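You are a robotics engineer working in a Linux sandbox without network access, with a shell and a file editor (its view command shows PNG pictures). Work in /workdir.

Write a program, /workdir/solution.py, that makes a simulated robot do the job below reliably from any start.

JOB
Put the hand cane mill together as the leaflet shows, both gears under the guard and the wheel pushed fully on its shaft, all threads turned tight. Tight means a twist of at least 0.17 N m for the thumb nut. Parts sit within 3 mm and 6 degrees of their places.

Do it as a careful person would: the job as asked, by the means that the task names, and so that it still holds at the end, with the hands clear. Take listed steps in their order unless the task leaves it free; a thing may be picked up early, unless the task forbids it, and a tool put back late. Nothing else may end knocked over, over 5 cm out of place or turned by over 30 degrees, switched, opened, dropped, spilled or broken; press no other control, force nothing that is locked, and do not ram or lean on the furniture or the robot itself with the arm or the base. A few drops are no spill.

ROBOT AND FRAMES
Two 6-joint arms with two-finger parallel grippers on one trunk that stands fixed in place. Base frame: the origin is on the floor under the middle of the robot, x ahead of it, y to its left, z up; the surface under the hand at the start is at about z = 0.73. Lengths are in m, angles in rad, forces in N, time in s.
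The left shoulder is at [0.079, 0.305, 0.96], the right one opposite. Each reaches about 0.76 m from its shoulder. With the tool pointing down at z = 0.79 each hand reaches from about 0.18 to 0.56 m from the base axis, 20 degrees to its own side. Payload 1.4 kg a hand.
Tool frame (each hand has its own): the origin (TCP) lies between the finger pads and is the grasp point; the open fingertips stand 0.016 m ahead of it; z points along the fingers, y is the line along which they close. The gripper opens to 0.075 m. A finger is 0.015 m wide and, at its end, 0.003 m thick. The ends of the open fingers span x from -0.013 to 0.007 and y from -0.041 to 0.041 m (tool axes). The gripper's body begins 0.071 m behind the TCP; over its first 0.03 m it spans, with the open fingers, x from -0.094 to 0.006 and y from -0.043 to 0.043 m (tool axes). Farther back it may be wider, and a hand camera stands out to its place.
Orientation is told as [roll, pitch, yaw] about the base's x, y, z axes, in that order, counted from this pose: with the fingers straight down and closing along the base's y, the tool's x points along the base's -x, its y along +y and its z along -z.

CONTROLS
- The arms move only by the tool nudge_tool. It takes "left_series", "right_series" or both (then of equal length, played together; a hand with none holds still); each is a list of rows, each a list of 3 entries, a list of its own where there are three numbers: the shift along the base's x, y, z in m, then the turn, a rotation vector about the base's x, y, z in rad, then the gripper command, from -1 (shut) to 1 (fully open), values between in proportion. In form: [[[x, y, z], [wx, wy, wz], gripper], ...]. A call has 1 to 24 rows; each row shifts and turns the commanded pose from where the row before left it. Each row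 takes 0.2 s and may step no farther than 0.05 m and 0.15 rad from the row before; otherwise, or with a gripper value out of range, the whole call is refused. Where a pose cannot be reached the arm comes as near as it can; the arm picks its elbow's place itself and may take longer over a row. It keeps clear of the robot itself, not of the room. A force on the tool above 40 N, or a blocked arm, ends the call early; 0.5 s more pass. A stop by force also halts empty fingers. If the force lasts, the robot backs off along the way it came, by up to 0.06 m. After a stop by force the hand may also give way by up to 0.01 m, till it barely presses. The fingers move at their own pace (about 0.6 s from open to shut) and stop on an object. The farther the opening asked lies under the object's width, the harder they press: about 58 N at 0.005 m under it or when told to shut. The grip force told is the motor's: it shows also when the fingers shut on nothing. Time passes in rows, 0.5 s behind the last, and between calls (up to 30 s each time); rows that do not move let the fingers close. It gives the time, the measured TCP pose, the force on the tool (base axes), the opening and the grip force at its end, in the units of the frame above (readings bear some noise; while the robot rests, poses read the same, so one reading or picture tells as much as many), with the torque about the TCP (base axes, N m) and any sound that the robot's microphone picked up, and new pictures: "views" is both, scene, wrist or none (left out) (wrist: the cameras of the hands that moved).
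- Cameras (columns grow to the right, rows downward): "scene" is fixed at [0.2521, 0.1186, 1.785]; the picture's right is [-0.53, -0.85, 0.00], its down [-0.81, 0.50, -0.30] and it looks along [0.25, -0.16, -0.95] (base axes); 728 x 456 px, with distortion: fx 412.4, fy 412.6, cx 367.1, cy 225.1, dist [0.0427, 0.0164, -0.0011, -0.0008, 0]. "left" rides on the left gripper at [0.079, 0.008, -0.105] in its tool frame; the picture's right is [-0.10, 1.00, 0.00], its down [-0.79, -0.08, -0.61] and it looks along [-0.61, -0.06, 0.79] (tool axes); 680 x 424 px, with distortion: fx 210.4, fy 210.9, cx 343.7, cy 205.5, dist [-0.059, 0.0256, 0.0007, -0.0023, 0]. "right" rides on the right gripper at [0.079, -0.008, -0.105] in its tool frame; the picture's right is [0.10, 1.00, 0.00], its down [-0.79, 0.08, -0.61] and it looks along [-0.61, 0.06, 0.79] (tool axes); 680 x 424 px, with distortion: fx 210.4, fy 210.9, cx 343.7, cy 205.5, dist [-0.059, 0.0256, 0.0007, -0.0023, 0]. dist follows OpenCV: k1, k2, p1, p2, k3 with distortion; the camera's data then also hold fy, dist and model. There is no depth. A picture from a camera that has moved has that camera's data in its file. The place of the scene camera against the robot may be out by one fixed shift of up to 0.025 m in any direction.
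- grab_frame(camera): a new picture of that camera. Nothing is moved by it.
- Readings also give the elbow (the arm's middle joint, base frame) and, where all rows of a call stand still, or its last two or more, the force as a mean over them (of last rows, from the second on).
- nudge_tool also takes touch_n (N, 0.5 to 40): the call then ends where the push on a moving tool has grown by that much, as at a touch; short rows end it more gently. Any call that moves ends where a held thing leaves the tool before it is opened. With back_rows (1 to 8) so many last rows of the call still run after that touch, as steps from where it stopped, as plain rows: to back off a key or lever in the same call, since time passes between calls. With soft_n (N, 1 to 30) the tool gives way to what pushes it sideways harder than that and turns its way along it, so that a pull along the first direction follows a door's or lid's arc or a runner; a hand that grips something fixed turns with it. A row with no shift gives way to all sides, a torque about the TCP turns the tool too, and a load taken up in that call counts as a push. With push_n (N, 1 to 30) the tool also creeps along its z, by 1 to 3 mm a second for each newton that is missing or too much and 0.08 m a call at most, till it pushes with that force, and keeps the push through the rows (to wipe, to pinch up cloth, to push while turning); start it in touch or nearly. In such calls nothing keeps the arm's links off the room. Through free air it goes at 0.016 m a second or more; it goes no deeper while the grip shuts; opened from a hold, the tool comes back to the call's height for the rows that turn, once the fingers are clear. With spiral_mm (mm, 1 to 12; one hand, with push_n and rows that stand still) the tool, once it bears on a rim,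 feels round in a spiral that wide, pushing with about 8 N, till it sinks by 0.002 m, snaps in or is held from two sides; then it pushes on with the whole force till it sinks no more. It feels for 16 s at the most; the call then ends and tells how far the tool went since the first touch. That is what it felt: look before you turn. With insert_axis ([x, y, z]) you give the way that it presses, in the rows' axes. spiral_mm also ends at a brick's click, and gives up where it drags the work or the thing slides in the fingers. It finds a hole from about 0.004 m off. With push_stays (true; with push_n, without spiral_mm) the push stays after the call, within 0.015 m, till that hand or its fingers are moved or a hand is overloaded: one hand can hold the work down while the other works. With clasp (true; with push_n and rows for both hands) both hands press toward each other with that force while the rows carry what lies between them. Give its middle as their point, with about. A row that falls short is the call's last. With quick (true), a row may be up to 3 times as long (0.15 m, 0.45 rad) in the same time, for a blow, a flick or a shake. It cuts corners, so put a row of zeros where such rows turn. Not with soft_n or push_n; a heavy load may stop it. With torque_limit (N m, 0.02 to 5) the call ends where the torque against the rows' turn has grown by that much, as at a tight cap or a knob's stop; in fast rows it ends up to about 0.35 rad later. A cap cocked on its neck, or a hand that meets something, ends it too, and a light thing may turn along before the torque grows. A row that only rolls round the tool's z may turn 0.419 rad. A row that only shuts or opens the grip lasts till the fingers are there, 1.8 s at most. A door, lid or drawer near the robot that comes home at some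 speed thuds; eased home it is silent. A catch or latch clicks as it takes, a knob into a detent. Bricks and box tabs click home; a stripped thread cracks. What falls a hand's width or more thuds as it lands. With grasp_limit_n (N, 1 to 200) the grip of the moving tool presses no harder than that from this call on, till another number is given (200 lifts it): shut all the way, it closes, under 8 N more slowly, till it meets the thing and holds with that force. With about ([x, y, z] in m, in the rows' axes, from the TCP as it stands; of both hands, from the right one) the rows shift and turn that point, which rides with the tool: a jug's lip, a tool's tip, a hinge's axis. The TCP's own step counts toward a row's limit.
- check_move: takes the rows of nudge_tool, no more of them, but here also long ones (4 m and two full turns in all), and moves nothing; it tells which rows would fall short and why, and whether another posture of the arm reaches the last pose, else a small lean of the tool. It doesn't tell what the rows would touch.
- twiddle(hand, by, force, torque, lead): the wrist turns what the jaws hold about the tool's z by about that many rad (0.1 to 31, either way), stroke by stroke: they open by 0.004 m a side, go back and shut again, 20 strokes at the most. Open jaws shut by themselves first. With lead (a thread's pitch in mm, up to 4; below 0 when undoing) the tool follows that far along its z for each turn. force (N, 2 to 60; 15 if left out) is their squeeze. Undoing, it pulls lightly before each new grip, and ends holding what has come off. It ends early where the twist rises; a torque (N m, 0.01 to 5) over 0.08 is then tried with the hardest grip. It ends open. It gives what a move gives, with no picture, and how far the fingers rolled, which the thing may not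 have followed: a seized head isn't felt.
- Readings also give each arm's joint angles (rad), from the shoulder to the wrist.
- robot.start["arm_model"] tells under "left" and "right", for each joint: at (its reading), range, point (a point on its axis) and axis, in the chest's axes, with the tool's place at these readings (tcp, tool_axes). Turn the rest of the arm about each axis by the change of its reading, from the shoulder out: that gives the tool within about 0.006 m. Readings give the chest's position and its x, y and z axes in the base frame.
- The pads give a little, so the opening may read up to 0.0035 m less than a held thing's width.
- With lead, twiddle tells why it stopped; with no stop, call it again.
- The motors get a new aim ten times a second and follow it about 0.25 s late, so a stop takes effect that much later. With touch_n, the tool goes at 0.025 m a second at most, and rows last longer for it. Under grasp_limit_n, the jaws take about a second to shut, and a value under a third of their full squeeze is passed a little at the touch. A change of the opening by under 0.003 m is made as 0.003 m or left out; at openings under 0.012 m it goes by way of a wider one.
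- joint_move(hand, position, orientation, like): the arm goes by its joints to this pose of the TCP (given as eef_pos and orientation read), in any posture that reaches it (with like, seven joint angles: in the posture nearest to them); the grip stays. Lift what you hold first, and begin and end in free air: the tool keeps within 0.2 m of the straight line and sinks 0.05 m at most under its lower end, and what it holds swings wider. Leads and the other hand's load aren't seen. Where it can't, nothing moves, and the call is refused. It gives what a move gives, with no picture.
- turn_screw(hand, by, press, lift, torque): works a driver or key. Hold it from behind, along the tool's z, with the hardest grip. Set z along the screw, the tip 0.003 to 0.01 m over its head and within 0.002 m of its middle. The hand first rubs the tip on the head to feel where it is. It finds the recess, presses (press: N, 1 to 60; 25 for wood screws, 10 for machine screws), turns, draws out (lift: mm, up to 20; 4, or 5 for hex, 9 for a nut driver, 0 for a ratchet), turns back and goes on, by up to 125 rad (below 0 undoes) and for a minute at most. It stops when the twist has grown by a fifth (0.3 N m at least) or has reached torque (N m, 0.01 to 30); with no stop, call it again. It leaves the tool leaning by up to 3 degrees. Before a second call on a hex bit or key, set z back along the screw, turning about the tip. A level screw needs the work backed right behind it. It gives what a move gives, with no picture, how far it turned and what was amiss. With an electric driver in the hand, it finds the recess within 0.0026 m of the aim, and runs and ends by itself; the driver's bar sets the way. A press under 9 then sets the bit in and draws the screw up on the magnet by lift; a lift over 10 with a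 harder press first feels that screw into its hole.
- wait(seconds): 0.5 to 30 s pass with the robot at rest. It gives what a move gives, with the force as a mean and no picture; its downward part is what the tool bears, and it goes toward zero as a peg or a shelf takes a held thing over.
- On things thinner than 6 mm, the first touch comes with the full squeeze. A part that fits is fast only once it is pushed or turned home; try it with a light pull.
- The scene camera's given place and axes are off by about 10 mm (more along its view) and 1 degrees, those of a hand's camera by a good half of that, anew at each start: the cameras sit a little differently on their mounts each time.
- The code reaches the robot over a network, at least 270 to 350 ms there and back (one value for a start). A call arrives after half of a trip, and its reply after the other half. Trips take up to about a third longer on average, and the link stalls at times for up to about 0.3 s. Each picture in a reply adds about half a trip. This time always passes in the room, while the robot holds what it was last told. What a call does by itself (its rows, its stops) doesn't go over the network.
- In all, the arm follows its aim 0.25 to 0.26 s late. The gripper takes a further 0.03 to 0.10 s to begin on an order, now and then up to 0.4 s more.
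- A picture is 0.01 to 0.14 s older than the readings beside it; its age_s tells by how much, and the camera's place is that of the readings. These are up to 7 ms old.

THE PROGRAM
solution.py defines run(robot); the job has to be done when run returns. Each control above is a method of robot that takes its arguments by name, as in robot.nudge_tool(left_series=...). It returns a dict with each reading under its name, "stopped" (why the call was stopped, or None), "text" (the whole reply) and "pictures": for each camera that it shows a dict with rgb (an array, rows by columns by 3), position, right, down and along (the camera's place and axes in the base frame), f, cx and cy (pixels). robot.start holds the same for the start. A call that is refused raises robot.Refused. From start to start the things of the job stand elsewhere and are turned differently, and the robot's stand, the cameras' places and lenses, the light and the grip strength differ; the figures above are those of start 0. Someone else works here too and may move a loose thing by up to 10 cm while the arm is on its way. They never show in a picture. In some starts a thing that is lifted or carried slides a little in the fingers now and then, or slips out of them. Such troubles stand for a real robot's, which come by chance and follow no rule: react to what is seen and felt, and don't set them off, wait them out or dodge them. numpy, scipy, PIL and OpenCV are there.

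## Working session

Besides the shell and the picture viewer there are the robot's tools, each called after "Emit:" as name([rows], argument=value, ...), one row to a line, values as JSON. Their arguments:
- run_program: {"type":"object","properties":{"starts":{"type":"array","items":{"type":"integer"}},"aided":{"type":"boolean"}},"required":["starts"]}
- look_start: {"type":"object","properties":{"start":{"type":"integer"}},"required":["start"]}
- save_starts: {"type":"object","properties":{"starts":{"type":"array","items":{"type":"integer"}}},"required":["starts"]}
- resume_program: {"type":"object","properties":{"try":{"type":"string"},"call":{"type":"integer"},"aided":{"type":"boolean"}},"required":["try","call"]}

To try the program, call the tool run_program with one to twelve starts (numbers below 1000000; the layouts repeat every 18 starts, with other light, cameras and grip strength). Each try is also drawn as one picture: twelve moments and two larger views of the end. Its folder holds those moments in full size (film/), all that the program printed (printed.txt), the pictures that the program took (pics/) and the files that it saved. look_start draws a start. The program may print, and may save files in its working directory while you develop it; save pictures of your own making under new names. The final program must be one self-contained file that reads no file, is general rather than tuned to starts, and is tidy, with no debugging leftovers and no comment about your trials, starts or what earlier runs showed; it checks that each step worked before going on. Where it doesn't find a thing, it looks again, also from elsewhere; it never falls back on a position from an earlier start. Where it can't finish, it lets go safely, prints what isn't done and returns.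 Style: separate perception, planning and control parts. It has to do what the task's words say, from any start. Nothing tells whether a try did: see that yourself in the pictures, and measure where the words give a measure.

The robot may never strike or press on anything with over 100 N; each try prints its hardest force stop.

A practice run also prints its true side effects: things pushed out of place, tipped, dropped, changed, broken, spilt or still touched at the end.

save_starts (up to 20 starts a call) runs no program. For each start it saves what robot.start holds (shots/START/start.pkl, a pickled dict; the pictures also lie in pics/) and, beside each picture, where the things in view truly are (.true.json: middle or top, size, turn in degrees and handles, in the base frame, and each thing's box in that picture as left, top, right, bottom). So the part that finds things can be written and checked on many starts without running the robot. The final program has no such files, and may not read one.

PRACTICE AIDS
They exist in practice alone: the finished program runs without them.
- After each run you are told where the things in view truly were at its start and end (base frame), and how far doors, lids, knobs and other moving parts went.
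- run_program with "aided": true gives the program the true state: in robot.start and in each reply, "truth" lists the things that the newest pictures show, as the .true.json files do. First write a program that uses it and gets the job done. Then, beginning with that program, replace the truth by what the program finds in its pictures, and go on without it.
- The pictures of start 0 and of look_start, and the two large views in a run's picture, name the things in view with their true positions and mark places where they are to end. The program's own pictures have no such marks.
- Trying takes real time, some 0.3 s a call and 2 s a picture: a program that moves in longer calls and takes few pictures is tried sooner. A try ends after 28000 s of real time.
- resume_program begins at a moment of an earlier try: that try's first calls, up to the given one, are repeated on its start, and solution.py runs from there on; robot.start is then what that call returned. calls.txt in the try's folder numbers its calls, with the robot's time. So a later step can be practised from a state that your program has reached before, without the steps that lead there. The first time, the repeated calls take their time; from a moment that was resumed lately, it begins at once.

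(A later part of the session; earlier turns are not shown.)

View /workdir/tmp/a.png

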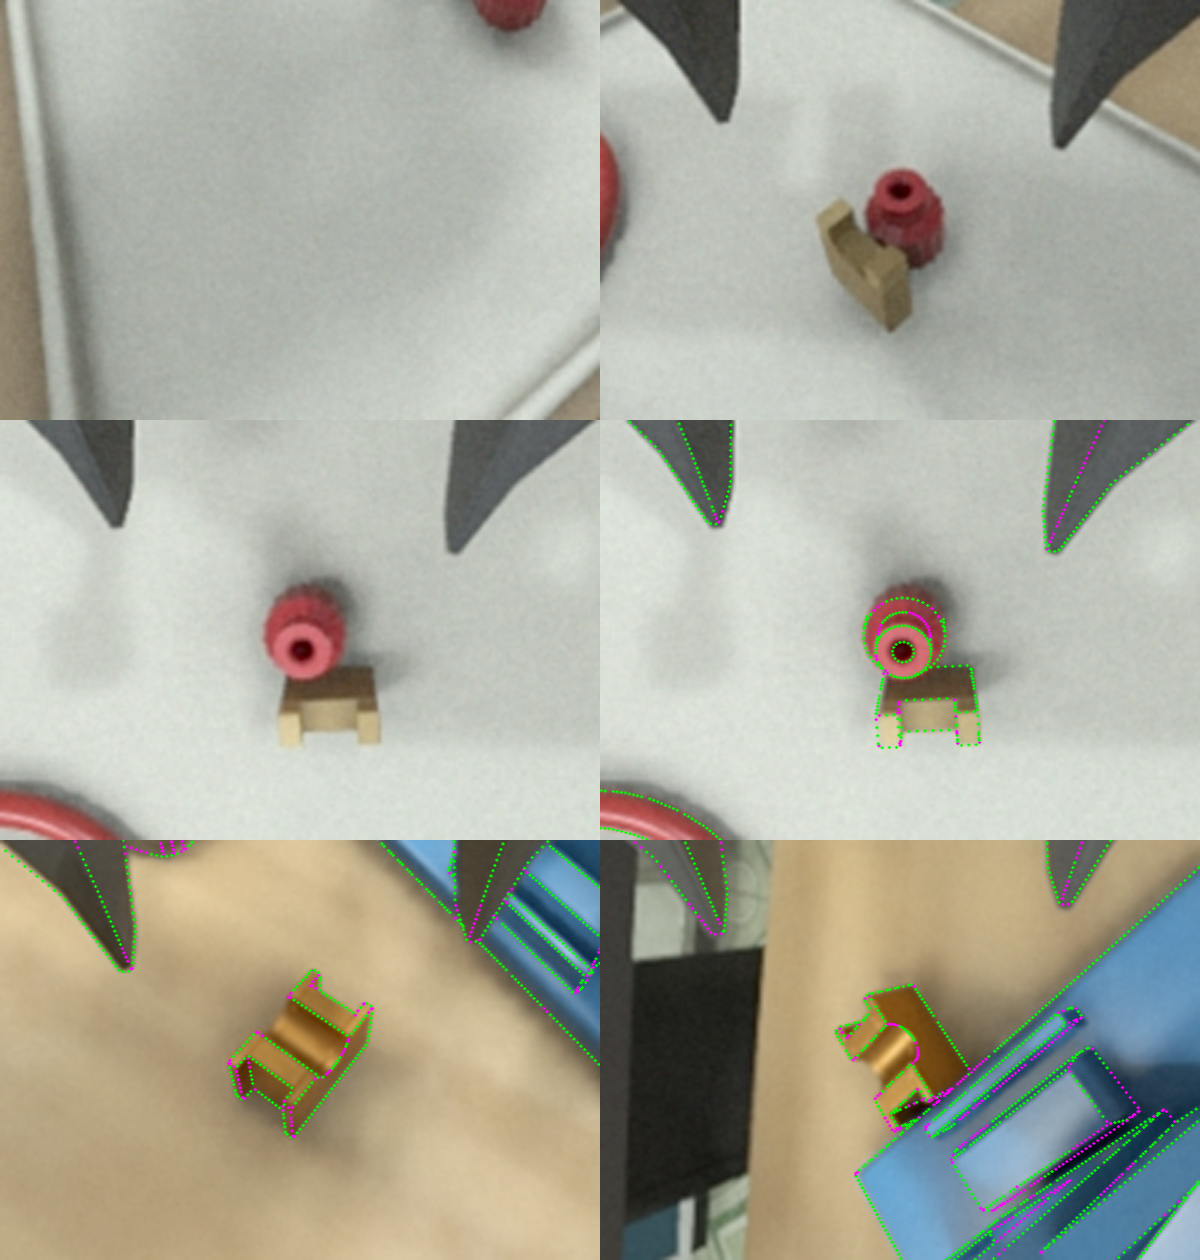

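```bash
cd /workdir && sed -n 1,88p src/g_planner.py && sed -n 138,338p src/g_planner.py
```

```text
# ======================================================================================
# Planning: free space
# ======================================================================================
ATTITUDES = np.array([turns(Z, azimuth * DEG) @ turns(Y, -tilt * DEG) @ TOOL_DOWN @ turns(Z, roll * DEG)
                      for tilt in range(0, 70, 11) for azimuth in range(0, 360, 20 if tilt else 360)
                      for roll in range(0, 360, 30 if tilt else 10)])


def hand_points(openings, fine):
    """Points on the hand, in the tool's frame, for each opening."""
    half = np.asarray(openings, float)[..., None, None] / 2 * Y
    rigid = np.vstack([PALM.skin(8 if fine else 18), CAMERA_STALK.skin(12 if fine else 22)])
    fingers = [shape.skin(5 if fine else 11) + side * half for shape, side in zip(FINGER_HULLS, (1, -1))]
    return np.concatenate(fingers + [np.broadcast_to(rigid, half.shape[:-2] + rigid.shape)], axis=-2)


class Space:
    """The solids that the robot keeps clear of, over the table and short of what stands behind the trays."""

    def __init__(self, solids, back=np.inf, floor=TABLE):
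        self.solids, self.back, self.floor = list(solids), back, floor
        corners = [apply(T, shape.vertices) for shape, T in self.solids]
        self.boxes = [np.float32([v.min(0) - FAR_ENOUGH, v.max(0) + FAR_ENOUGH]) for v in corners]
        self.spikes = [tip for shape, T in self.solids if shape is FRAME.shape for tip in apply(T, STUD_TIPS)]

    def plus(self, solids):
        return Space(self.solids + list(solids), self.back, self.floor)

    def gap(self, points):
        """The least clearance of each set of points; points has the shape (sets, points, 3)."""
        gap = np.full(len(points), FAR_ENOUGH)
        if not len(points):
            return gap
        axes = np.ascontiguousarray(np.moveaxis(points, -1, 0), np.float32)
        low, high = axes.min(2).T, axes.max(2).T
        gap = np.minimum(gap, np.minimum(low[:, 2] - self.floor, self.back - high[:, 0]))
        for (shape, T), (a, b) in zip(self.solids, self.boxes):
            sets = np.flatnonzero((low < b).all(1) & (high > a).all(1) & (gap > -2 * MM))
            x, y, z = axes[:, sets]
            i, j = np.nonzero((x > a[0]) & (x < b[0]) & (y > a[1]) & (y < b[1]) & (z > a[2]) & (z < b[2]))
            if len(i):
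                np.minimum.at(gap, sets[i], shape.distance(apply(inv(T), points[sets[i], j])))
        return gap

    def hand_gap(self, tools, openings, fine=True):
        """The hand's clearance at each tool pose."""
        openings = np.broadcast_to(openings, len(tools))
        gaps = [self.gap(apply(tools[i:i + 200], hand_points(openings[i:i + 200], fine)))
                for i in range(0, len(tools), 200)]
        return np.minimum(np.concatenate([np.zeros(0)] + gaps), self.spike_gap(tools, openings))

    def spike_gap(self, tools, openings):
        """Thin spikes slip between the hand's points, so the clearance is also measured from their tips."""
        gap = np.full(len(tools), FAR_ENOUGH)
        for spike in self.spikes:
            x, y, z = apply(inv(tools), [spike])[:, 0].T
            finger = FINGER_HULLS[0].distance(np.c_[x, abs(y) - openings / 2, z])
            gap = np.minimum(gap, np.minimum(finger, PALM.distance(np.c_[x, y, z])) - STUD_RADIUS)
        return gap

    def arm_gap(self, chain, q):
        links = chain.links(q)
        return self.gap(np.concatenate([apply(links[k], ARM_LINKS[k].skin(28)) for k in (1, 2)], axis=1))

    def whole_gap(self, chain, q, opening):
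        return min(self.hand_gap(chain.tool(q[None]), opening, False)[0], self.arm_gap(chain, q[None])[0])


def space_around(shape, T=SAME):
    """The space around one thing, with nothing else in it."""
    return Space([(shape, T)], floor=-np.inf)


def free_space(world, tool=None, skip=()):
    """The space among the things that no hand holds; for a given tool, also around the other arm and its load."""
    solids = [(body.kind.shape, body.pose) for body in world.known()
              if body not in skip and not (body.held and tool in (None, body.parent))]
    solids += [solid for other in world.tools.values() if tool not in (None, other) for solid in other.solids()]
    return Space(solids + [(TRUNK, SAME), (MAST, SAME)], world.back_edge() + 0.035)


def beside_parked(space, arms):
    """For each arm, the space that is left to it while the other is parked."""
    return [space.plus(solid for other in arms if other is not arm for solid in other.tool.solids(other.tool.home))
            for arm in arms]



def find_path(chain, space, start, goal, opening, load, margin=16 * MM):
    """Postures from start to goal that keep the arm and its load (points in the tool's frame) clear, or None."""
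    points = np.vstack([hand_points(opening, False), load])

    def gaps(q):
        tools = chain.tool(q)
        hand = np.minimum(space.gap(apply(tools, points)), space.spike_gap(tools, opening))
        return np.c_[hand, space.arm_gap(chain, q)]

    ends = np.array([start, goal])
    allowance = gaps(ends) - 2.5 * MM
    marks = apply(chain.tool(ends), [(0, 0, 0), (0, 0, -0.12)])

    def free(a, b):
        q = posture_line(a, b)
        q = np.vstack([q, (q[0] + q[1]) / 2, (q[-2] + q[-1]) / 2])
        away = norm(apply(chain.tool(q), [(0, 0, 0), (0, 0, -0.12)])[:, None] - marks).min(2)
        need = np.minimum((allowance + 0.25 * np.maximum(away - 6 * MM, 0)[..., None]).min(1), margin)
        return all((gaps(q[k::3]) >= need[k::3]).all() for k in (1, 2, 0))

    if free(start, goal):
        return [start, goal]
    raise_arm = np.array([0, -1.0, 0.35, 0.65, 0, 0])
    trees = [[[start]], [[goal]]]
    for attempt in range(400):
        side = attempt % 2
        level = min(attempt / 40, 1.0)
        branch = trees[side][0 if attempt < 30 else RANDOM.integers(len(trees[side]))]
        step = ((ends[1 - side] - branch[-1]) * RANDOM.choice([0, 0.15, 0.3, 0.5])
                + raise_arm * RANDOM.uniform(0.06 - 0.3 * (attempt > 80), 0.25 + 0.5 * level)
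                + RANDOM.standard_normal(6) * RANDOM.uniform(0, 0.4) * level ** 2)
        step *= RANDOM.choice([0.25, 0.5, 1]) if attempt > 80 else 1
        via = np.clip(branch[-1] + step, chain.low + 5 * DEG, chain.high - 5 * DEG)
        if chain.reach(via) < chain.LEAST_REACH or not free(branch[-1], via):
            continue
        trees[side].append(branch + [via])
        for other in sorted(trees[1 - side], key=lambda b: len(b) + norm(b[-1] - via))[:4]:
            if free(via, other[-1]):
                path = branch + [via] + other[::-1]
                return path[::-1] if side else path
    return None


def way_out(chain, space, T, openings, back=Z):
    """The opening, and the straight shift between T and the free air, with which the empty hand is clearest."""
    options = []
    steps = np.arange(0, 0.15, 0.008)
    for direction in (back, -T[:3, 2], unit(back - T[:3, 2]), Z):
        tools = shifted(T, steps[:, None] * direction)
        postures, near = chain.solve(tools), shifted(T, np.arange(2, 25, 2)[:, None] * MM * direction)
        within = np.cumprod(chain.room(postures).min(1) > 3 * DEG).sum()
        for opening in openings if within > 3 else ():
            gaps = space.hand_gap(tools[:within], opening)
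            gaps[0] = space.hand_gap(tools[[0] * 4], np.linspace(openings[-1], opening, 4)).min()
            gaps[1:4] = space.hand_gap(near, opening).reshape(3, 4).min(1)
            gaps = np.minimum(gaps, space.arm_gap(chain, postures[:within]) - 3 * MM)
            end = 3 + np.argmax(np.minimum(gaps[3:], 13 * MM) - 0.02 * abs(steps[3:within] - 0.04))
            least = np.minimum(gaps[:end + 1], 6 * MM)
            options.append((least.min() + 0.3 * least.mean() + 0.2 * min(gaps[end], 13 * MM) - 0.004 * steps[end]
                            - 1e-5 * len(options), opening, steps[end] * direction))
    return max(options, key=lambda option: option[0])[1:] if options else (openings[-1], np.zeros(3))


def lifting_way(space, shape, T, leads):
    """The way, ending at T, along which a thing best comes free: straight up, or through the shifts in leads."""
    def merit_of(way):
        gaps = space.gap(apply(way, shape.skin(6)))
        return min(gaps[0], 8 * MM) + 3 * min(gaps[:-1].min() + 2 * MM, 0) - 1e-5 * len(way)

    ways = [line(T, height * Z) for height in (0.04, 0.07, 0.1, 0.13)]
    return max(ways + [polyline(T, leads)] if len(leads) else ways, key=merit_of)


def viewpoints(arms, space, point, standoff, used=()):
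    """Yields arms with free tool poses, best first, whose cameras have a clear and new view of the point."""
    R, far = np.tile(ATTITUDES, (4, 1, 1)), np.repeat([1, 1.4, 1.9, 2.6], len(ATTITUDES))
    tools = pose(point - R[:, :, 2] * (standoff * far)[:, None], R)
    eyes = apply(tools, [EYE])[:, 0]
    rays = unit(point - eyes)
    worth = 1.5 * np.log(far) + ramp(-rays[:, 2], 0.8, 0.4) + sum(2 * ramp(rays @ ray, 0.75, 1) for ray in used)
    postures = [arm.chain.solve(tools) for arm in arms]
    costs = np.array([worth + arm.chain.strain(q) + 0.15 * np.nan_to_num(norm(q - arm.tool.q))
                      for arm, q in zip(arms, postures)])
    order = np.argsort(costs, axis=None)[:np.isfinite(costs).sum()]
    for batch in np.array_split(order, len(order) // 100 + 1):
        batch = batch[space.hand_gap(tools[batch % len(tools)], FULL_OPENING, False) > 20 * MM]
        for a, k in zip(*np.unravel_index(batch, costs.shape)):
            solids = [(shape, shifted(T, -eyes[k])) for shape, T in space.solids]
            if (space.arm_gap(arms[a].chain, postures[a][k:k + 1])[0] > 20 * MM
                    and first_hits(solids, rays[k:k + 1])[0][0] > norm(point - eyes[k]) - 0.03):
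                yield arms[a], tools[k]


# ======================================================================================
# Planning: grasps and regrasps
# ======================================================================================
SITE_X, SITE_YAW = 0.345, -41 * DEG


class Grasps:
    """All the ways in which the hand can hold one kind of thing: tool poses in its frame, with widths and costs.

    They are sorted into families: grasps that are the same but for a symmetry of the thing.
    """
    known = {}

    @classmethod
    def of(cls, kind):
        if kind not in cls.known:
            cls.known[kind] = cls(kind)
        return cls.known[kind]

    def __init__(self, kind):
        around = turns(Y, np.arange(0, 360, 6) * DEG)
        around = np.concatenate([around, HALF_TURNS['z'] @ around])
        R = np.concatenate([aligning(Y, grip.axis) @ around for grip in kind.grips])
        centres, _, widths, costs = (np.repeat(np.array(v), len(around), axis=0) for v in zip(*kind.grips))
        poses = pose(centres - R @ PAD, R)
        keep = np.flatnonzero(space_around(kind.shape).hand_gap(poses, ajar(widths), False) > 0.8 * MM)
        family = self._families(kind, poses[keep])
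        keep = keep[np.argsort(family)]
        self.family = np.unique(np.sort(family), return_inverse=True)[1]
        self.starts = np.flatnonzero(np.diff(self.family, prepend=-1))
        self.poses, self.widths = poses[keep], widths[keep]
        pad = np.array(list(itertools.product(np.linspace(-7, 6, 6), [0], np.linspace(-10, 12, 9)))) * MM
        depth = np.maximum(self.widths / 2 - 1.2 * MM, 0)[:, None, None] * Y
        touch = np.min([kind.shape.contains(apply(self.poses, pad + side * depth).reshape(-1, 3))
                        .reshape(len(keep), -1).mean(1) for side in (1, -1)], axis=0)
        lever = norm(np.cross(centres[keep] - kind.shape.middle, R[keep, :, 1]))
        self.costs = costs[keep] + ramp(touch, 0.6, 0.0) ** 2 + min(kind.mass, 0.5) * lever / 0.012

    @staticmethod
    def _families(kind, poses):
        def features(T):
            return (T[:, :3] * [1, 1, 1, 30]).reshape(len(T), -1)

        tree, family = cKDTree(features(poses)), np.arange(len(poses))
        for twin in kind.twins:
            distance, index = tree.query(features(twin @ poses), distance_upper_bound=0.02)
            family = np.where(np.isfinite(distance), np.minimum(family, index), family)
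        return family

    def by_family(self, costs):
        return np.minimum.reduceat(costs, self.starts, axis=-1)


def ajar(width):
    """The least opening with which the fingers pass a thing of that width."""
    return np.clip(width + 7 * MM, 12.5 * MM, FULL_OPENING)


def clearance_cost(gap):
    return np.where(gap > 0.8 * MM, 3 * ramp(gap, 7 * MM, 0) ** 2 + 0.3 * ramp(gap, 15 * MM, 0), np.inf)


def posture_costs(chain, way, grasps):
    """Strain of the arm on a way of a thing with each grasp; inf where it cannot follow."""
    cost = np.full(len(grasps), np.inf)
    downward = -grasps[:, :3, 2] @ way[-1, 2, :3]
    left = np.flatnonzero(downward > -0.15)
    q = chain.solve(way[-1] @ grasps[left])
    strain = chain.strain(q)
    left, q, strain = (v[np.isfinite(strain)] for v in (left, q, strain))
    far = chain.solve(way[0] @ grasps[left])
    cost[left] = np.where(abs(far - q).max(-1) < 1.2, np.maximum(strain, chain.strain(far)), np.inf)
    return cost + 0.3 * ramp(downward, 0.9, 0.0)


def way_gaps(chain, space, kind, way, grasps, widths):
    """The hand's clearance along a way of a thing, provided that it can get out past the thing where the way ends."""
    openings, ends = ajar(widths), way[-1] @ grasps
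    gap = space.hand_gap(ends, openings, fine=False)
    for k, T in enumerate(way[::-1]):
        left = np.flatnonzero(gap > 0)
        tools = T @ grasps[left]
        gap[left] = np.minimum(gap[left], space.hand_gap(tools, openings[left]))
        if k in (0, len(way) - 1):
            gap[left] = np.minimum(gap[left], space.arm_gap(chain, chain.solve(tools)) - 6 * MM)
    space, shut_in = space.plus([(kind.shape, way[-1])] if kind else []), gap > 0
    for directions in (np.tile(way_back(way), (len(ends), 1)), -ends[:, :3, 2]):
        left = np.flatnonzero(shut_in)
        for distance in (0.032, 0.02, 0.01):
            tools = shifted(ends[left], distance * directions[left])
            left = left[space.hand_gap(tools, openings[left], False) > 0.5 * MM]
        shut_in[left] = False
    return np.where(shut_in, -1, gap)


def way_back(way):
    return unit(way[-2, :3, 3] - way[-1, :3, 3])


def blindness(space, shape, T, grasps):
    """The share of a thing at T that other things hide from the hand's camera, for each grasp."""
    eyes = apply(T @ grasps, [EYE])[:, 0]
    return np.mean([first_hits([(solid, shifted(P, -point)) for solid, P in space.solids], unit(eyes - point))[0]
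                    < norm(eyes - point) for point in apply(T, some_of(shape.marks[:, :3], 6))], axis=0)
```

```bash
cd /workdir && sed -n 482,503p src/g_planner.py; sed -n 546,680p src/g_planner.py; grep -n "NUT = " -B12 -A6 src/b_models.py
```

```text
def slanted_leg(arms, space, kind, lift):
    """A way to take a thing that no square grasp reaches: closed on at a slant, it swivels or wedges in the fingers."""
    grasps, thing, skin = Grasps.of(kind), space_around(kind.shape), kind.shape.skin(3)
    picks = RANDOM.integers(len(grasps.poses), size=40000)
    slants = RANDOM.uniform(-0.85, 0.85, (len(picks), 3)) * (1, 0.06, 1)
    poses = grasps.poses[picks] @ pose(PAD, Rotation.from_rotvec(slants).as_matrix()) @ pose(-PAD)
    legs = []
    for arm, room in zip(arms, beside_parked(space, arms)):
        costs = posture_costs(arm.chain, lift, poses) + 4 * norm(slants) ** 2 + grasps.costs[picks] / 2
        left = np.argsort(costs)[:min(np.isfinite(costs).sum(), 5000)]
        left = left[room.hand_gap(lift[-1] @ poses[left], ajar(grasps.widths[picks[left]]), False) > 2.5 * MM][:400]
        points = apply(inv(poses[left]), skin)
        between = (abs(points[..., 0]) < 11 * MM) & (abs(points[..., 2] - 3 * MM) < 13 * MM)
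        widths = 2 * abs(points[..., 1] * between).max(1, initial=0)
        gaps = np.minimum(thing.hand_gap(poses[left], ajar(widths)) + MM,
                          way_gaps(arm.chain, room, kind, lift, poses[left], widths) - MM)
        legs += [(cost, Leg(arm, poses[k], width, None, True))
                 for cost, k, width in zip(costs[left] + clearance_cost(gaps), left, widths)
                 if cost < np.inf and width < 0.066]
    return min(legs, key=lambda leg: leg[0])[1] if legs else None


    counts = np.minimum((strains[0] < 1.3).sum(0)[:, None], (strains[1] < 1.3).sum(0))
    done = np.r_[0, np.cumsum([norm(step_between(A, B) * (1, 1, 0, 0, 0, 0.15)) for A, B in zip(path, path[1:])])]
    left, right = np.indices(counts.shape)
    middles = (poses[left, :2, 3] + poses[right, :2, 3]) / 2
    costs = (20 * norm(middles) + strains[0][counts - 1, left] + strains[1][counts - 1, right]
             + 2 * (poses[left, 2, 2] + poses[right, 2, 2]) + 0.15 * RANDOM.random(counts.shape))
    costs[abs(middles[..., 0]) > 0.02] = np.inf
    unfinished = np.r_[[np.inf] * 4, 30 * (done[-1] - done[3:-1]) + 2, 0]
    hopes, apart, best = costs + unfinished[counts], {}, (np.inf, None)
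    for i, j in zip(*np.unravel_index(np.argsort(hopes, axis=None), hopes.shape)):
        if hopes[i, j] >= best[0] - 1:
            break
        if i not in apart:
            hand = Space(hand_solids(poses[i], widths[i], FINGER_HULLS) + [(CAMERA_STALK, poses[i])], floor=-1)
            apart[i] = np.isfinite(hopes[i])
            apart[i][apart[i]] = hand.hand_gap(poses[apart[i]], widths[apart[i]], False) > 0.016
        count = _clear_together(arms, space, path[:counts[i, j]], poses[[i, j]], widths[[i, j]]) if apart[i][j] else 0
        if costs[i, j] + unfinished[count] < best[0]:
            first, last = (_headroom(arms, T @ poses[[i, j]], widths[[i, j]]) for T in path[[0, count - 1]])
            if min(first.max(), last.max()) > 0.01:
                goal = Goal(path[:count])
                legs = [Leg(arm, poses[g], grasps.widths[usable[g]], goal) for arm, g in zip(arms, (i, j))]
                best = costs[i, j] + unfinished[count], legs[::-1] if first[0] > first[1] + 2 * MM else legs
    return best[1]


def _headroom(arms, tools, openings):
    """For each arm, its clearance on the way down to its place while the other is already in place."""
    gaps = []
    for arm, T, opening, other, place in zip(arms, tools, openings, arms[::-1], tools[::-1]):
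        room, way = Space(other.tool.solids(other.chain.solve(place), opening)), line(T, 0.1 * Z)
        gaps.append(np.nanmin([room.hand_gap(way, opening, False), room.arm_gap(arm.chain, arm.chain.solve(way))]))
    return np.array(gaps)


def _clear_together(arms, space, way, grasps, openings):
    """For how many poses of the way the arms keep clear of the room and, truly and by their readings, of each other."""
    count = 0
    for k in np.linspace(0, len(way) - 1, len(way) // 6 + 2).astype(int):
        true = [arm.chain.solve(way[k] @ grasp) for arm, grasp in zip(arms, grasps)]
        read = [arm.tool.reading_for(q) for arm, q in zip(arms, true)]
        for postures, margin in ((read, 0.018), (true, 0.013)):
            for this, other in ((0, 1), (1, 0)):
                room = Space(arms[other].tool.solids(postures[other], openings[other]))
                if room.whole_gap(arms[this].chain, postures[this], openings[this]) < margin:
                    return count
        if min(space.whole_gap(arm.chain, q, opening) for arm, q, opening in zip(arms, true, openings)) < 0.015:
            return count
        count = k + 1
    return count


def pushing_pose(arms, space, shape, target, point, direction, across, openings, distance):
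    """The arm, its hand's pose and its opening that end a push at a point of a thing that has then come to target.

    The fingertips stand side by side along across. The first of the openings is liked best.
    """
    ahead = np.c_[np.cross(across, direction), across, direction]
    tilted = turns(across, np.arange(-75, 76, 5) * DEG) @ ahead
    R = np.concatenate([tilted, tilted @ HALF_TURNS['z']])
    tools = pose(point - R @ FINGERTIP, R)
    ends = np.array([tools, shifted(tools, -distance * direction)])
    costs = np.array([arm.chain.strain(arm.chain.solve(ends)).max(0)
                      + 0.1 * np.nan_to_num(norm(arm.chain.solve(tools) - arm.tool.q)) for arm in arms])
    costs += 2 * (1 - R[:, :, 2] @ unit(direction - Z)) + 0.15 * RANDOM.random(costs.shape)
    costs = costs + 0.4 * np.arange(len(openings))[:, None, None]
    thing, backs, best = space_around(shape, target), np.arange(0, 14, 0.5) * MM, (np.inf, None, None, None)
    for o, a, k in zip(*np.unravel_index(np.argsort(costs, axis=None), costs.shape)):
        if costs[o, a, k] >= best[0]:
            break
        clear = thing.hand_gap(shifted(tools[k], -backs[:, None] * direction), openings[o]) > 0
        T = shifted(tools[k], -backs[clear.argmax()] * direction)
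        gap = space.hand_gap(line(T, -distance * direction, 0.008), openings[o]).min()
        if clear.any() and costs[o, a, k] + clearance_cost(gap - MM) < best[0]:
            best = costs[o, a, k] + clearance_cost(gap - MM), arms[a], T, openings[o]
    return best[1:]


def reachable_goal(arm, space, kind, goals, grasp, width):
    """A good one of the goals for a thing that is already in the hand, or None."""
    costs = np.array([goal.cost + 0.2 * RANDOM.random() + posture_costs(arm.chain, goal.way, grasp[None])[0]
                      for goal in goals])
    free = [(np.inf, -1, None)]
    for j in np.argsort(costs):
        if costs[j] >= min(free)[0] or len(free) > 16:
            break
        goal = goals[j]
        if -(goal.way[-1] @ grasp)[:3, 2] @ way_back(goal.way) > np.cos(min(goal.lean + 3 * DEG, np.pi)):
            gap = way_gaps(arm.chain, space, kind, goal.way, grasp[None], np.array([width]))[0]
            if gap > 0:
                free.append((costs[j] + clearance_cost(gap + 0.8 * MM), j, goal))
    return min(free)[2]


def twisting_pose(arms, point):
    """The arm and its attitude, straight down with its pads at the point, that leave the wrist most room to roll."""
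    tools = pose(point + PAD, turns(Z, np.arange(0, 360, 5) * DEG) @ TOOL_DOWN)
    postures = [arm.chain.solve(tools) for arm in arms]
    costs = np.array([4 * ramp(arm.chain.room(q).min(1), 25 * DEG, 0) ** 2 + 3 * abs(q[:, 5])
                      + 0.2 * norm(q - arm.tool.q) for arm, q in zip(arms, postures)])
    a, k = np.unravel_index(np.nanargmin(costs), costs.shape)
    return arms[a], tools[k, :3, :3]


def hovering(chain, T):
    """A pose over one that points down. It leans outward, as the wrist may not bend any further."""
    outward = unit((T - chain.mount)[:3, 3] * (1, 1, 0))
    return pose(T[:3, 3] + 26 * MM * Z, turns(np.cross(outward, Z), 9 * DEG) @ T[:3, :3])
132-
133-FRAME = Kind('frame', frame_shape(), 2.2, odd_beds=[-Z], grips=(
134-    grips([-53.1, 53.1], [-24.3, 24.3], [112], X, 16) + grips([-53.1, 53.1], [-24.3, 24.3], [112], Y, 17.6)))
135-HALF = bearing_kind('half bearing', 23.6, 1, 'z', [-Z, Z, X, Y])
136-DOUBLE = bearing_kind('double bearing', 45.7, 2, 'xyz', [-Z, X, Y])
137-SHORT = roller_kind('short roller', False)
138-LONG = roller_kind('long roller', True)
139-PAN = Kind('juice pan', Shape(painted(STEEL, basin(42.2, 49.5, 8, 1.3, 2.5, 19.4, 3.3))), 0.1, twins='z', beds=[-Z, Z],
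140-           grips=(grips([-41.3, 41.3], [-32, -16, 0, 16, 32], [12, 15], X, 2)
141-                  + grips([0], [-48.6, 48.6], [12, 15], Y, 2)))
142-PLATE = Kind('top plate', plate_shape(), 0.6, twins='z', beds=[-Z], odd_beds=[(0, 0.46, 0.89)], grips=(
143-    grips([-8, 0, 8], [0], [18.5, 20, 21.5], Y, 10.9) + grips([-20, 0, 20], [0], [6], Y, 66, 1.0)))
144:NUT = Kind('thumb nut', nut_shape(), 0.01, spin=Z, beds=[-Z, Z], odd_beds=[(1, 0, -0.4)], grips=(
145-    round_grips([(0, 0, 18)], Z, 24.7) + grips([0], [0], [13], Z, 26.3, 1.0)))
146-GUARD = Kind('gear guard', guard_shape(), 0.1, beds=[-Z, -X, X, Y, -Y], grips=(
147-    round_grips([(-2.4, 0, 137.5), (-2.4, 0, 140)], Z, 11.6) + grips([0], [0], [70, 100, 120], Y, 62, 0.3)
148-    + grips([0], [-26, 26], [70, 100, 122], X, 22, 0.6)))
149-CHUTE = Kind('feed chute', chute_shape(), 0.05, beds=[(0, 1, -0.58), (0, -1, -0.28), (1, 0, -0.21), (-1, 0, -0.21)],
150-             odd_beds=[Z, X, -X], grips=(
```

```bash
cd /workdir && cat src/i_skills.py
```

```text
# ======================================================================================
# Control: looking
# ======================================================================================
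class Looker:
    """Moves the hands' cameras about to learn where things are."""

    def __init__(self, robot):
        self.robot, self.world = robot, World(robot.start)
        self.arms = [Arm(robot, self.world, side) for side in SIDES]
        self.shot, self.album = None, []

    def use(self, arm):
        """Gets the other arm out of the way, unless it holds something. If need be, this one makes room first."""
        for other in self.arms:
            if other is not arm and not other.load:
                try:
                    other.park()
                except Trouble:
                    for each in sorted(self.arms, key=lambda each: each is other):
                        if not each.load:
                            each.park()

    def look(self, name, shifts=None, data=None):
        """Takes in a picture, and marks as lost the loose things that it should show but does not."""
        data = data or self.robot.grab_frame(camera=name)['pictures'][name]
        world, picture = self.world, Picture(data)
        if name == 'scene':
            world.find_layout(name, picture)
        fits = world.look(name, picture, shifts)
        self.shot = Shot(name, picture, world.cameras[name].pose)
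        self.album = self.album[-5:] + [(name, data, self.shot.camera)]
        if sum(map(credible, fits.values())) >= 2:
            for body, found in fits.items():
                if body.parent is not world.frame and not body.held and body not in world.trays:
                    body.lost = found.count >= (120 if body is world.frame else 30) and found.score < 0.25
        return fits

    def inspect(self, point, standoff, used=(), shifts=None, arms=None):
        """Looks at a point with a free hand's camera, along a ray unlike those used; gives the fits and the ray."""
        free = [arm for arm in self.arms if not arm.load]
        space = free_space(self.world, free[0].tool if len(free) == 1 else None)
        for arm, T in itertools.islice(viewpoints(arms or free, space, point, standoff, used), 4):
            try:
                self.use(arm)
                if arm.grip < 0.9 and free_space(self.world).hand_gap(arm.tool.pose[None], FULL_OPENING)[0] > 5 * MM:
                    arm.open(FULL_OPENING)
                arm.travel(T)
            except Trouble:
                continue
            if arm.grip < 0.9:
                arm.open(FULL_OPENING)
            return self.look(arm.side, shifts), unit(point - apply(T, EYE))
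        raise Trouble('no camera gets a view of the place')

    def survey(self):
        """Finds the frame, the trays and the parts, and with that how the arms and the cameras are off."""
        world = self.world
        self.look('scene', data=self.robot.start['pictures']['scene'])
        for _ in range(3):
            if any(body.lost for body in [world.frame] + world.trays):
                self.use(None)
                self.look('scene')
        if any(body.lost for body in [world.frame] + world.trays):
            raise Trouble('the frame and the trays are not all in sight')
        for arm, tray in zip(self.arms[::-1], world.trays[::-1]):
            self._calibrate(arm, tray)
        self._turn_frame_right()

    def _calibrate(self, arm, tray):
        """Looks at the arm's tray from several places, till three pictures in a row bear the estimate out."""
        middle, good = tray.pose[:3, 3], 0
        between = (middle + self.world.frame.pose[:3, 3]) / 2
        for point, standoff in 3 * ((middle, 0.26), (middle, 0.17), (between, 0.24)):
            fits = [found for found in self.inspect(point, standoff, arms=[arm])[0].values() if found.count >= 20]
            good = good + 1 if sum(map(credible, fits)) >= max(len(fits) / 2, 3) else 0
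            if good == 3:
                return
            if not good:
                self.world.forget(arm.side)
        raise Trouble(f'the {arm.side} camera does not make out the things on the table')

    def _turn_frame_right(self):
        """The frame's two sides look much alike; keeps the way round that the last pictures bear out better."""
        world, frame = self.world, self.world.frame
        poses, scores = (frame.pose, frame.pose @ pose(R=HALF_TURNS['z'])), np.zeros(2)
        for name, data, camera in self.album:
            view = world.view(name, Picture(data))._replace(camera=camera)
            fits = [fit([view], [(FRAME.shape, SAME)], T, scatter(2, 0.5), [frame]) for T in poses]
            scores += [found.score * found.count ** 0.5 for found in fits]
        if scores[1] > scores[0]:
            frame.reset(None, poses[1], scatter((2, 2, 0.3), (0.05, 0.05, 0.7)))

    def locate_frame(self):
        frame, used = self.world.frame, []
        self.use(None)
        self.look('scene')
        for standoff in (0.26, 0.2, 0.2):
            if frame.lost:
                raise Trouble('the frame is not to be found')
            used.append(self.inspect(middle_of(frame), standoff, used)[1])
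        self.album = self.album[-4:]
        self._turn_frame_right()

    def _hunches(self, body):
        """Yields places where a lost part may be: by the last pictures, by the fixed camera, and then anywhere."""
        world, last = self.world, np.r_[middle_of(body)[:2], TABLE + 0.02]
        if self.shot.name in SIDES:
            fits = world.search(body, self.shot, last, 0.33)
            yield from (apply(found.pose, body.kind.shape.middle) for found in fits[:2] if credible(found))
        yield last
        self.use(None)
        self.look('scene')
        shot = self.shot
        for radius in (0.16, 0.8):
            fits = world.search(body, shot, last, radius)
            yield from (apply(found.pose, body.kind.shape.middle) for found in fits[:3])
        yield from sorted(ground((0.27, 0.75), (-0.52, 0.6), 0.15) + 0.02 * Z, key=lambda point: norm(point - last))

    def locate(self, body):
        """Finds a lost part, and confirms it from close by."""
        world, kind, seen = self.world, body.kind, []
        for point in self._hunches(body):
            if any(norm(point - other) < 0.04 for other in seen):
                continue
            seen.append(point)
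            try:
                ray = self.inspect(point, min(0.06 + 1.6 * kind.shape.radius, 0.19))[1]
                for found in filter(credible, world.search(body, self.shot, point, 0.12)[:1]):
                    world.adopt(body, found)
                    self.inspect(middle_of(body), 0.06 + 0.6 * kind.shape.radius, [ray])
                    body.lost = True
                    if world.identify(self.shot, middle_of(body), body) is body:
                        return
            except Trouble:
                body.lost = True
        raise Trouble(f'the {kind.name} is not to be found')

    def read_shaft(self):
        """Finds how the long roller's hexagon end is turned."""
        world, shaft, used, contrast = self.world, self.world.shaft, [], 0
        for _ in range(3):
            used.append(self.inspect(apply(shaft.pose, 85 * MM * X), 0.07, used)[1])
            contrast = contrast + crease_contrast(world.view(self.shot.name, self.shot.picture), shaft)
            if len(used) > 1 and contrast.max() > 4 * np.median(contrast):
                break
        spin = pose(R=turns(X, wrap(contrast.argmax() * 2 * DEG, 60 * DEG)))
        shaft.reset(world.frame, shaft.local @ spin, scatter(0.3, (1, 0.1, 0.1)))

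    def spot(self, arm, body):
        """Looks at a body that the hand is about to take, and makes sure that it still is where it was."""
        before = body.pose
        found = self.look(arm.side, {body: nudges(body)}).get(body, NO_FIT)
        if found.count >= 30 and not credible(found):
            body.lost = True
        if body.lost or apart(body.kind, before[None], body.pose)[0] > 8 * MM:
            raise Trouble(f'the {body.kind.name} is not where it was')

    def watch(self, arm):
        """Looks at the thing in the hand, which may have slid or slipped out."""
        body = arm.load
        if arm.emptied:
            raise Trouble(f'the {body.kind.name} has slipped out')
        if body.lost:
            return
        body.loosen(scatter(0.08, 0.1))
        found = self.look(arm.side, {body: slips(body)}).get(body, NO_FIT)
        if found.count >= 20 and not credible(found):
            wider = [scatter((s, 3, s), (6, a, 6), body.local[:3, :3]) for s in (6, 12) for a in (15, 35)]
            found = self.world.measure(arm.side, self.shot.picture, body, wider)
        if found.count >= 20 and found.score < 0.3:
            body.lost = True
            raise Trouble(f'the {body.kind.name} is not in the hand as it was')


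# ======================================================================================
# Control: picking, placing, pushing and turning
# ======================================================================================
class Worker(Looker):
    """The hands' skills. Each checks its result and raises Trouble if it has not worked."""

    def close_on(self, body, leg):
        """Brings the hand to a grasp, looking as it comes nearer, and closes the fingers."""
        arm = leg.arm
        openings = [min(ajar(leg.width) + more * MM, FULL_OPENING) for more in (14, 7, 0)]
        opening, out = way_out(arm.chain, free_space(self.world, arm.tool), body.pose @ leg.grasp, openings)
        arm.open(opening)
        arm.travel(shifted(body.pose @ leg.grasp, out))
        self.spot(arm, body)
        arm.settle(shifted(body.pose @ leg.grasp, out), unit(out), 2 * MM)
        outside = arm.tool.pose
        try:
            for share in (0.45, 0.0):
                arm.glide([shifted(body.pose @ leg.grasp, share * out + 2 * MM * unit(out))])
                if norm(arm.lag()) > 5.5 * MM:
                    raise Trouble(f'the fingers met something on their way to the {body.kind.name}')
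                arm.learn(0.5)
                self.spot(arm, body)
            arm.settle(body.pose @ leg.grasp, unit(out), 0.9 * MM, PAD, tries=3)
            arm.open(0)
            askew = abs(arm.tool.opening + PAD_GIVE - leg.width) > 3.2 * MM
            if arm.tool.opening < 0.8 * MM or askew and not leg.slanted:
                arm.open(opening)
                raise Trouble(f'the fingers did not close well on the {body.kind.name}')
        except Trouble:
            arm.glide([outside])
            raise

    def withdraw(self, arm, back=Z):
        """Opens the fingers and draws the hand out into the free air."""
        T = arm.tool.pose
        openings = [min(ajar(arm.tool.opening) + more * MM, FULL_OPENING) for more in (7, 0)]
        opening, out = way_out(arm.chain, free_space(self.world, arm.tool), T, openings, back)
        arm.open(opening)
        if arm.miss(T) > 2 * MM:
            arm.learn(1.0)
            arm.glide([T])
        arm.glide([shifted(T, out)])

    def carry_frame(self, legs):
        """Carries the frame, which is too heavy for one hand, along the legs' way."""
        frame, holding = self.world.frame, []
        self.use(None)
        try:
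            for leg in legs:
                self.close_on(frame, leg)
                holding.append(leg.arm)
            grasps = [inv(frame.pose) @ arm.tool.pose for arm in self.arms]
            try:
                self._lift_along(grasps, legs[0].goal.way @ inv(legs[0].goal.way[0]) @ frame.pose)
            finally:
                self._lower(grasps)
        finally:
            for arm in holding:
                arm.tool.load, arm.trim, arm.grip = 0.0, np.zeros(6), grip_for(ajar(arm.tool.opening))
            if holding:
                play({arm: [arm.aim] for arm in holding})
            for arm in holding[::-1]:
                self.withdraw(arm)
                self.look(arm.side, {frame: nudges(frame)})

    def _lift_along(self, grasps, way):
        for arm in self.arms:
            arm.tool.load = FRAME.mass / 2
        for stretch in [way[:1]] * 3 + np.array_split(way[1:], 3):
            glide_together(self.arms, grasps, shifted(stretch, 0.012 * Z))
            for arm in self.arms:
                arm.learn(0.5)

    def _lower(self, grasps):
        def standing():
            T = blend(*[arm.tool.pose @ inv(grasp) for arm, grasp in zip(self.arms, grasps)], 0.5)
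            return flat_pose(*T[:2, 3], TABLE, heading(T))

        self.world.frame.reset(None, standing(), scatter((4, 4, 0.3), (0.05, 0.05, 2)))
        way = self.world.frame.pose[None]
        glide_together(self.arms, grasps, way, 0.004)
        for arm in self.arms:
            arm.tool.load, arm.trim = 0.0, np.zeros(6)
        glide_together(self.arms, grasps, way, 0.004)

    def pick(self, body, leg, lift):
        """Takes hold of a part and brings it out along lift, a way that ends where it lies."""
        arm, shifts, support = leg.arm, (lift[::-1] - lift[-1])[1:, :3, 3], body.parent
        self.use(arm)
        self.close_on(body, leg)
        self.world.grasp(body, arm.tool, leg.grasp)
        body.lost, arm.dropped, arm.held_width = leg.slanted, False, arm.tool.opening
        T = arm.tool.pose
        arm.glide([shifted(T, shifts[0])], pace=0.005)
        if norm(arm.lag()) > 11 * MM:
            self.let_go(arm, support)
            raise Trouble(f'the {body.kind.name} is stuck')
        arm.learn(0.7)
        arm.glide(shifted(T, shifts[1:]))
        self.watch(arm)

    def let_go(self, arm, parent=None, back=Z):
        self.world.release(arm.load, parent)
        arm.relax()
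        self.withdraw(arm, back)

    def get_free(self):
        """Lifts each hand that has run into something, and looks at what is there. A load that is caught is let go."""
        for arm in self.arms:
            if arm.blocked:
                arm.blocked = False
                if not arm.back_out(Z, 0.035) and arm.load:
                    arm.load.lost = True
                    self.let_go(arm)
                self.look(arm.side, {self.world.frame: nudges(self.world.frame)})

    def set_down(self, arm, way):
        """Stands the held thing on the table. If its pose in the hand is unknown, feels for the table from high up."""
        body = arm.load
        height = (body.kind.shape.radius if body.lost else 0) + 6 * MM
        arm.travel(shifted(way[0], (height - 6 * MM) * Z) @ inv(body.local))
        self.watch(arm)
        corners = apply(way[-1] @ inv(body.local), hand_points(arm.tool.opening, False))
        if corners[:, 2].min() < TABLE and not body.lost:
            raise Trouble(f'the {body.kind.name} has slid in the fingers')
        start = shifted(way[-1], height * Z) @ inv(body.local)
        try:
            arm.glide([start])
            arm.settle(start, Z, 1.2 * MM)
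            arm.advance(start, -Z, 2 * height + 2 * MM, 3.5 * MM, 2.2 * MM)
        finally:
            body.lost |= arm.blocked
        self.let_go(arm)
        body.loosen(scatter(1.5, 2))
        if not credible(self.look(arm.side, {body: [scatter(3, 4)] + nudges(body)}).get(body, NO_FIT)):
            body.lost = True

    def insert(self, arm, seat, goal):
        """Puts the held part into its seat, or as near to it as the fingers fit, and lets go."""
        body, frame, lead = arm.load, self.world.frame, np.array(seat.lead) * MM

        def tool_at(offset):
            return frame.pose @ shifted(goal.rest, offset) @ inv(body.local)

        arm.travel(tool_at(lead[0]))
        self.watch(arm)
        if frame.lost:
            raise Trouble('the frame is not where it was')
        arm.settle(tool_at(lead[0]), Z, 1.2 * MM)
        trail, back = [arm.tool.pose], frame.pose[:3, :3] @ unit(lead[-1]) if seat.depth else Z
        try:
            for corner, onward in zip(lead, lead[1:]):
                self._thread(arm, tool_at, corner, onward)
                trail.append(arm.tool.pose)
            if seat.depth:
                self._enter(arm, seat, goal, tool_at)
            else:
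                arm.settle(tool_at(lead[-1]), Z, 1.0 * MM, tries=2)
                arm.glide([tool_at(goal.release)], pace=0.008)
            self.look(arm.side, {body: slips(body)})
        except Trouble:
            if arm.back_out(back, (trail[-1] - arm.tool.pose)[:3, 3] @ back):
                arm.glide(trail[::-1])
                raise
        self.let_go(arm, frame, back)
        drop = (goal.rest - body.local)[2, 3] * goal.release.any()
        body.reset(frame, shifted(body.local, drop * Z), scatter(0.6, 1))
        frame.loosen(scatter((0.3, 0.3, 0), (0, 0, 0.1)))

    def _thread(self, arm, tool_at, corner, onward):
        """Brings the held part from one corner of its way in to the next, trying beside the line if it catches."""
        ahead, length = self.world.frame.pose[:3, :3] @ unit(onward - corner), norm(onward - corner)
        for aside in np.array([0, 1.5, -1.5])[:, None] * MM * unit(np.cross(onward - corner, Z)):
            arm.settle(tool_at(corner + aside), -ahead, 0.8 * MM, tries=3)
            self.watch(arm)
            if arm.advance(tool_at(corner + aside), ahead, length, 10 * MM, 6 * MM) > length - 7 * MM:
                return
            arm.glide([tool_at(corner)], pace=0.008)
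        raise Trouble(f'the {arm.load.kind.name} catches on its way in')

    def _enter(self, arm, seat, goal, tool_at):
        """Gets the held part into the mouth of its seat and down it, trying beside the aim where it stands on the rim.

        After some misses, a jam or a slip, the other hand's camera helps from the side.
        """
        body, frame, out = arm.load, self.world.frame, unit(np.array(seat.lead[-1], float))
        back, across = frame.pose[:3, :3] @ out, aligning(Z, out)[:, :2]
        heights = body.kind.shape.vertices @ (out @ goal.rest[:3, :3])
        nose = body.kind.shape.vertices[heights < heights.min() + 0.1 * MM].mean(0)
        grid = np.array(list(itertools.product(np.arange(-3.4, 3.5, 0.2), repeat=2))) * MM
        hover, remaining = (seat.depth + 2.5) * MM * out, (seat.depth - seat.proud - 6.5) * MM
        used, jams = [], 0
        for attempt in range(15):
            body.unsure |= attempt in (2, 7)
            if body.unsure or attempt == 0:
                chance = np.exp(-0.5 * (norm(grid) / ((0.8 + attempt / 15) * MM)) ** 2)
            aside = across @ grid[chance.argmax()]
            for _ in range(4 if attempt % 3 == 0 or body.unsure else 2):
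                arm.settle(tool_at(hover + aside), back, 0.5 * MM, apply(body.local, nose))
                self.watch(arm)
                if body.unsure:
                    self._glance(body, (nose + body.kind.shape.middle) / 2, used)
                if arm.miss(tool_at(hover + aside), apply(body.local, nose)) < 0.7 * MM:
                    break
            start = tool_at(hover + aside)
            if arm.advance(start, -back, 9 * MM, 4.5 * MM, 3.5 * MM) < 6 * MM:
                tried = (apply(inv(frame.pose) @ body.pose, nose) - apply(goal.rest, nose)) @ across
                chance *= 1 - 0.9 * np.exp(-0.5 * (norm(grid - tried) / (0.55 * MM)) ** 2)
            elif self._slide_home(arm, shifted(start, -9 * MM * back), back, remaining, goal.release):
                return
            else:
                body.unsure, jams = True, jams + 1
                if not arm.back_out(back, (start - arm.tool.pose)[:3, 3] @ back):
                    return
            arm.glide([shifted(start, 2 * MM * back)], pace=0.005)
            if jams > 2:
                break
        raise Trouble(f'the {body.kind.name} does not go into its seat')

    def _glance(self, body, point, used):
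        """Adds a look with the free hand's camera, from a new side, to the holding hand's last look at its part."""
        own, point = self.shot, apply(body.pose, point)
        try:
            used.append(self.inspect(point, 0.09, used[-2:] + [unit(point - own.camera[:3, 3])])[1])
            self.world.triangulate(body, [own, self.shot])
        except Trouble as trouble:
            print(f'No look from the side: {trouble}.')
        body.unsure = False
        self.use(None)

    @staticmethod
    def _slide_home(arm, start, back, depth, release):
        """Goes down a seat to where the part is let go, or else till it touches. Tells whether it got there."""
        distance, gone = depth - norm(release), 0.0
        if distance > 4 * MM:
            gone = arm.advance(start, -back, distance - 2 * MM, 7 * MM, 4 * MM)
        if gone > distance - 9 * MM:
            rest = max(distance - gone, 0) + (0.1 if release.any() else 7) * MM
            gone += arm.advance(shifted(start, -gone * back), -back, rest, 3.5 * MM, 2.5 * MM)
        return gone > distance - 4 * MM

    def push(self, body, distance, point, direction, across, openings):
        """Pushes a part in the frame along with the fingertips, watching it go. All is told in the frame's axes.

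        Where no hand has room for the whole way, it pushes only some of it.
        """
        world, frame, R = self.world, self.world.frame, self.world.frame.pose[:3, :3]
        for way in (distance, distance / 2, distance / 4):
            target, run_up = shifted(body.local, way * direction), way + 6 * MM
            arm, T, opening = pushing_pose(
                self.arms, free_space(world, skip=[body]), body.kind.shape, frame.pose @ target,
                apply(frame.pose, point + way * direction), R @ direction, R @ across, openings, run_up)
            if arm:
                break
        else:
            raise Trouble(f'no hand can push the {body.kind.name}')
        self.use(arm)
        arm.open(opening)
        start = shifted(inv(frame.pose) @ T, -run_up * direction)
        out = way_out(arm.chain, free_space(world, arm.tool), frame.pose @ start, [opening])[1]
        arm.travel(shifted(frame.pose @ start, out))
        arm.settle(shifted(frame.pose @ start, out), unit(out), 2 * MM)
        for share in (0.4, 0.0):
            self.look(arm.side)
            arm.glide([shifted(frame.pose @ start, share * out)])
        arm.settle(frame.pose @ start, unit(out), 0.7 * MM)
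        if arm.pressing:
            arm.blocked = True
            raise Trouble(f'the hand meets something beside the {body.kind.name}')
        start, gone = arm.tool.pose, min(2 * MM + way / 3, 5 * MM)
        for _ in range(14):
            left = (apply(target, body.kind.shape.middle) - apply(body.local, body.kind.shape.middle)) @ direction
            if left < 0.5 * MM or arm.lag() @ R @ direction > 6 * MM:
                break
            step = min(0.6 * left + 0.4 * MM, 10 * MM)
            gone += step
            arm.glide([shifted(start, gone * R @ direction)], pace=0.005)
            body.reset(frame, shifted(body.local, step * direction), scatter(1.5, 1.5))
            self.look(arm.side, {body: [scatter(4, 4)]})
        arm.trim = np.zeros(6)
        T = shifted(arm.tool.pose, -5 * MM * R @ direction)
        arm.glide([T, shifted(T, way_out(arm.chain, free_space(world, arm.tool), T, [opening])[1])])

    def tighten(self, body, seat):
        """Screws a nut that stands on its stud down, stroke by stroke. Tells whether the thread has taken it.

        At first the fingers hold it so lightly that they slip before the thread is harmed. The last turns go by feel.
        """
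        frame = self.world.frame
        arm, R = twisting_pose(self.arms, apply(frame.pose @ body.local, KNOB))

        def height():
            return (body.local - seat.pose)[2, 3]

        def rolled(angles):
            sunk = (STROKE[0] - np.array(angles))[:, None] / (2 * np.pi) * THREAD_PITCH * Z
            return pose(apply(frame.pose @ seat.pose, KNOB + height() * Z) + PAD - sunk, turns(Z, np.array(angles)) @ R)

        self.use(arm)
        arm.open(0.04)
        arm.travel(hovering(arm.chain, rolled(STROKE)[0]))
        arm.settle(hovering(arm.chain, rolled(STROKE)[0]), Z, 2.5 * MM)
        tight = False
        for _ in range(22):
            if not credible(self.look(arm.side, {body: [scatter((0.1, 0.1, 2), 0.1)]}).get(body, NO_FIT)):
                body.lost = True
                break
            arm.glide(rolled(STROKE[:1]))
            arm.settle(rolled(STROKE)[0], Z, 1.2 * MM, tries=2)
            try:
                if height() < 3 * MM:
                    tight = self._twist_by_feel(arm, rolled)
                else:
                    arm.open(0, squeeze=14)
                    arm.glide(rolled(STROKE), pace=0.02)
            finally:
                arm.open(0.04)
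            if tight:
                break
            arm.glide(rolled(STROKE[::-1]), pace=0.02)
            expected = shifted(seat.pose, max(height() - THREAD_PITCH / 2, 0) * Z)
            body.reset(frame, expected, scatter((0.1, 0.1, 0.8), 0.1))
        arm.glide([hovering(arm.chain, arm.tool.pose)])
        if not tight and (body.lost or height() < 3.5 * MM):
            raise Trouble('the thumb nut has not turned tight')
        return tight

    @staticmethod
    def _twist_by_feel(arm, rolled):
        """Makes a stroke with the full grip, in steps that shorten as the twist grows. Tells whether it is tight."""
        arm.open(0)
        angle, twists = STROKE[0], [0.0, 0.0]
        while angle > STROKE[-1] and sorted(twists)[-2] < NUT_TORQUE:
            loose = len(twists) > 3 and max(twists[-2:]) < NUT_TORQUE / 2
            angle = max(angle - (0.3 if loose else 0.1), STROKE[-1])
            arm.glide(rolled([angle]), pace=0.02)
            twists.append(arm.reply[arm.side + '_torque'][2])
        arm.relax()
        return sorted(twists)[-2] >= NUT_TORQUE
```

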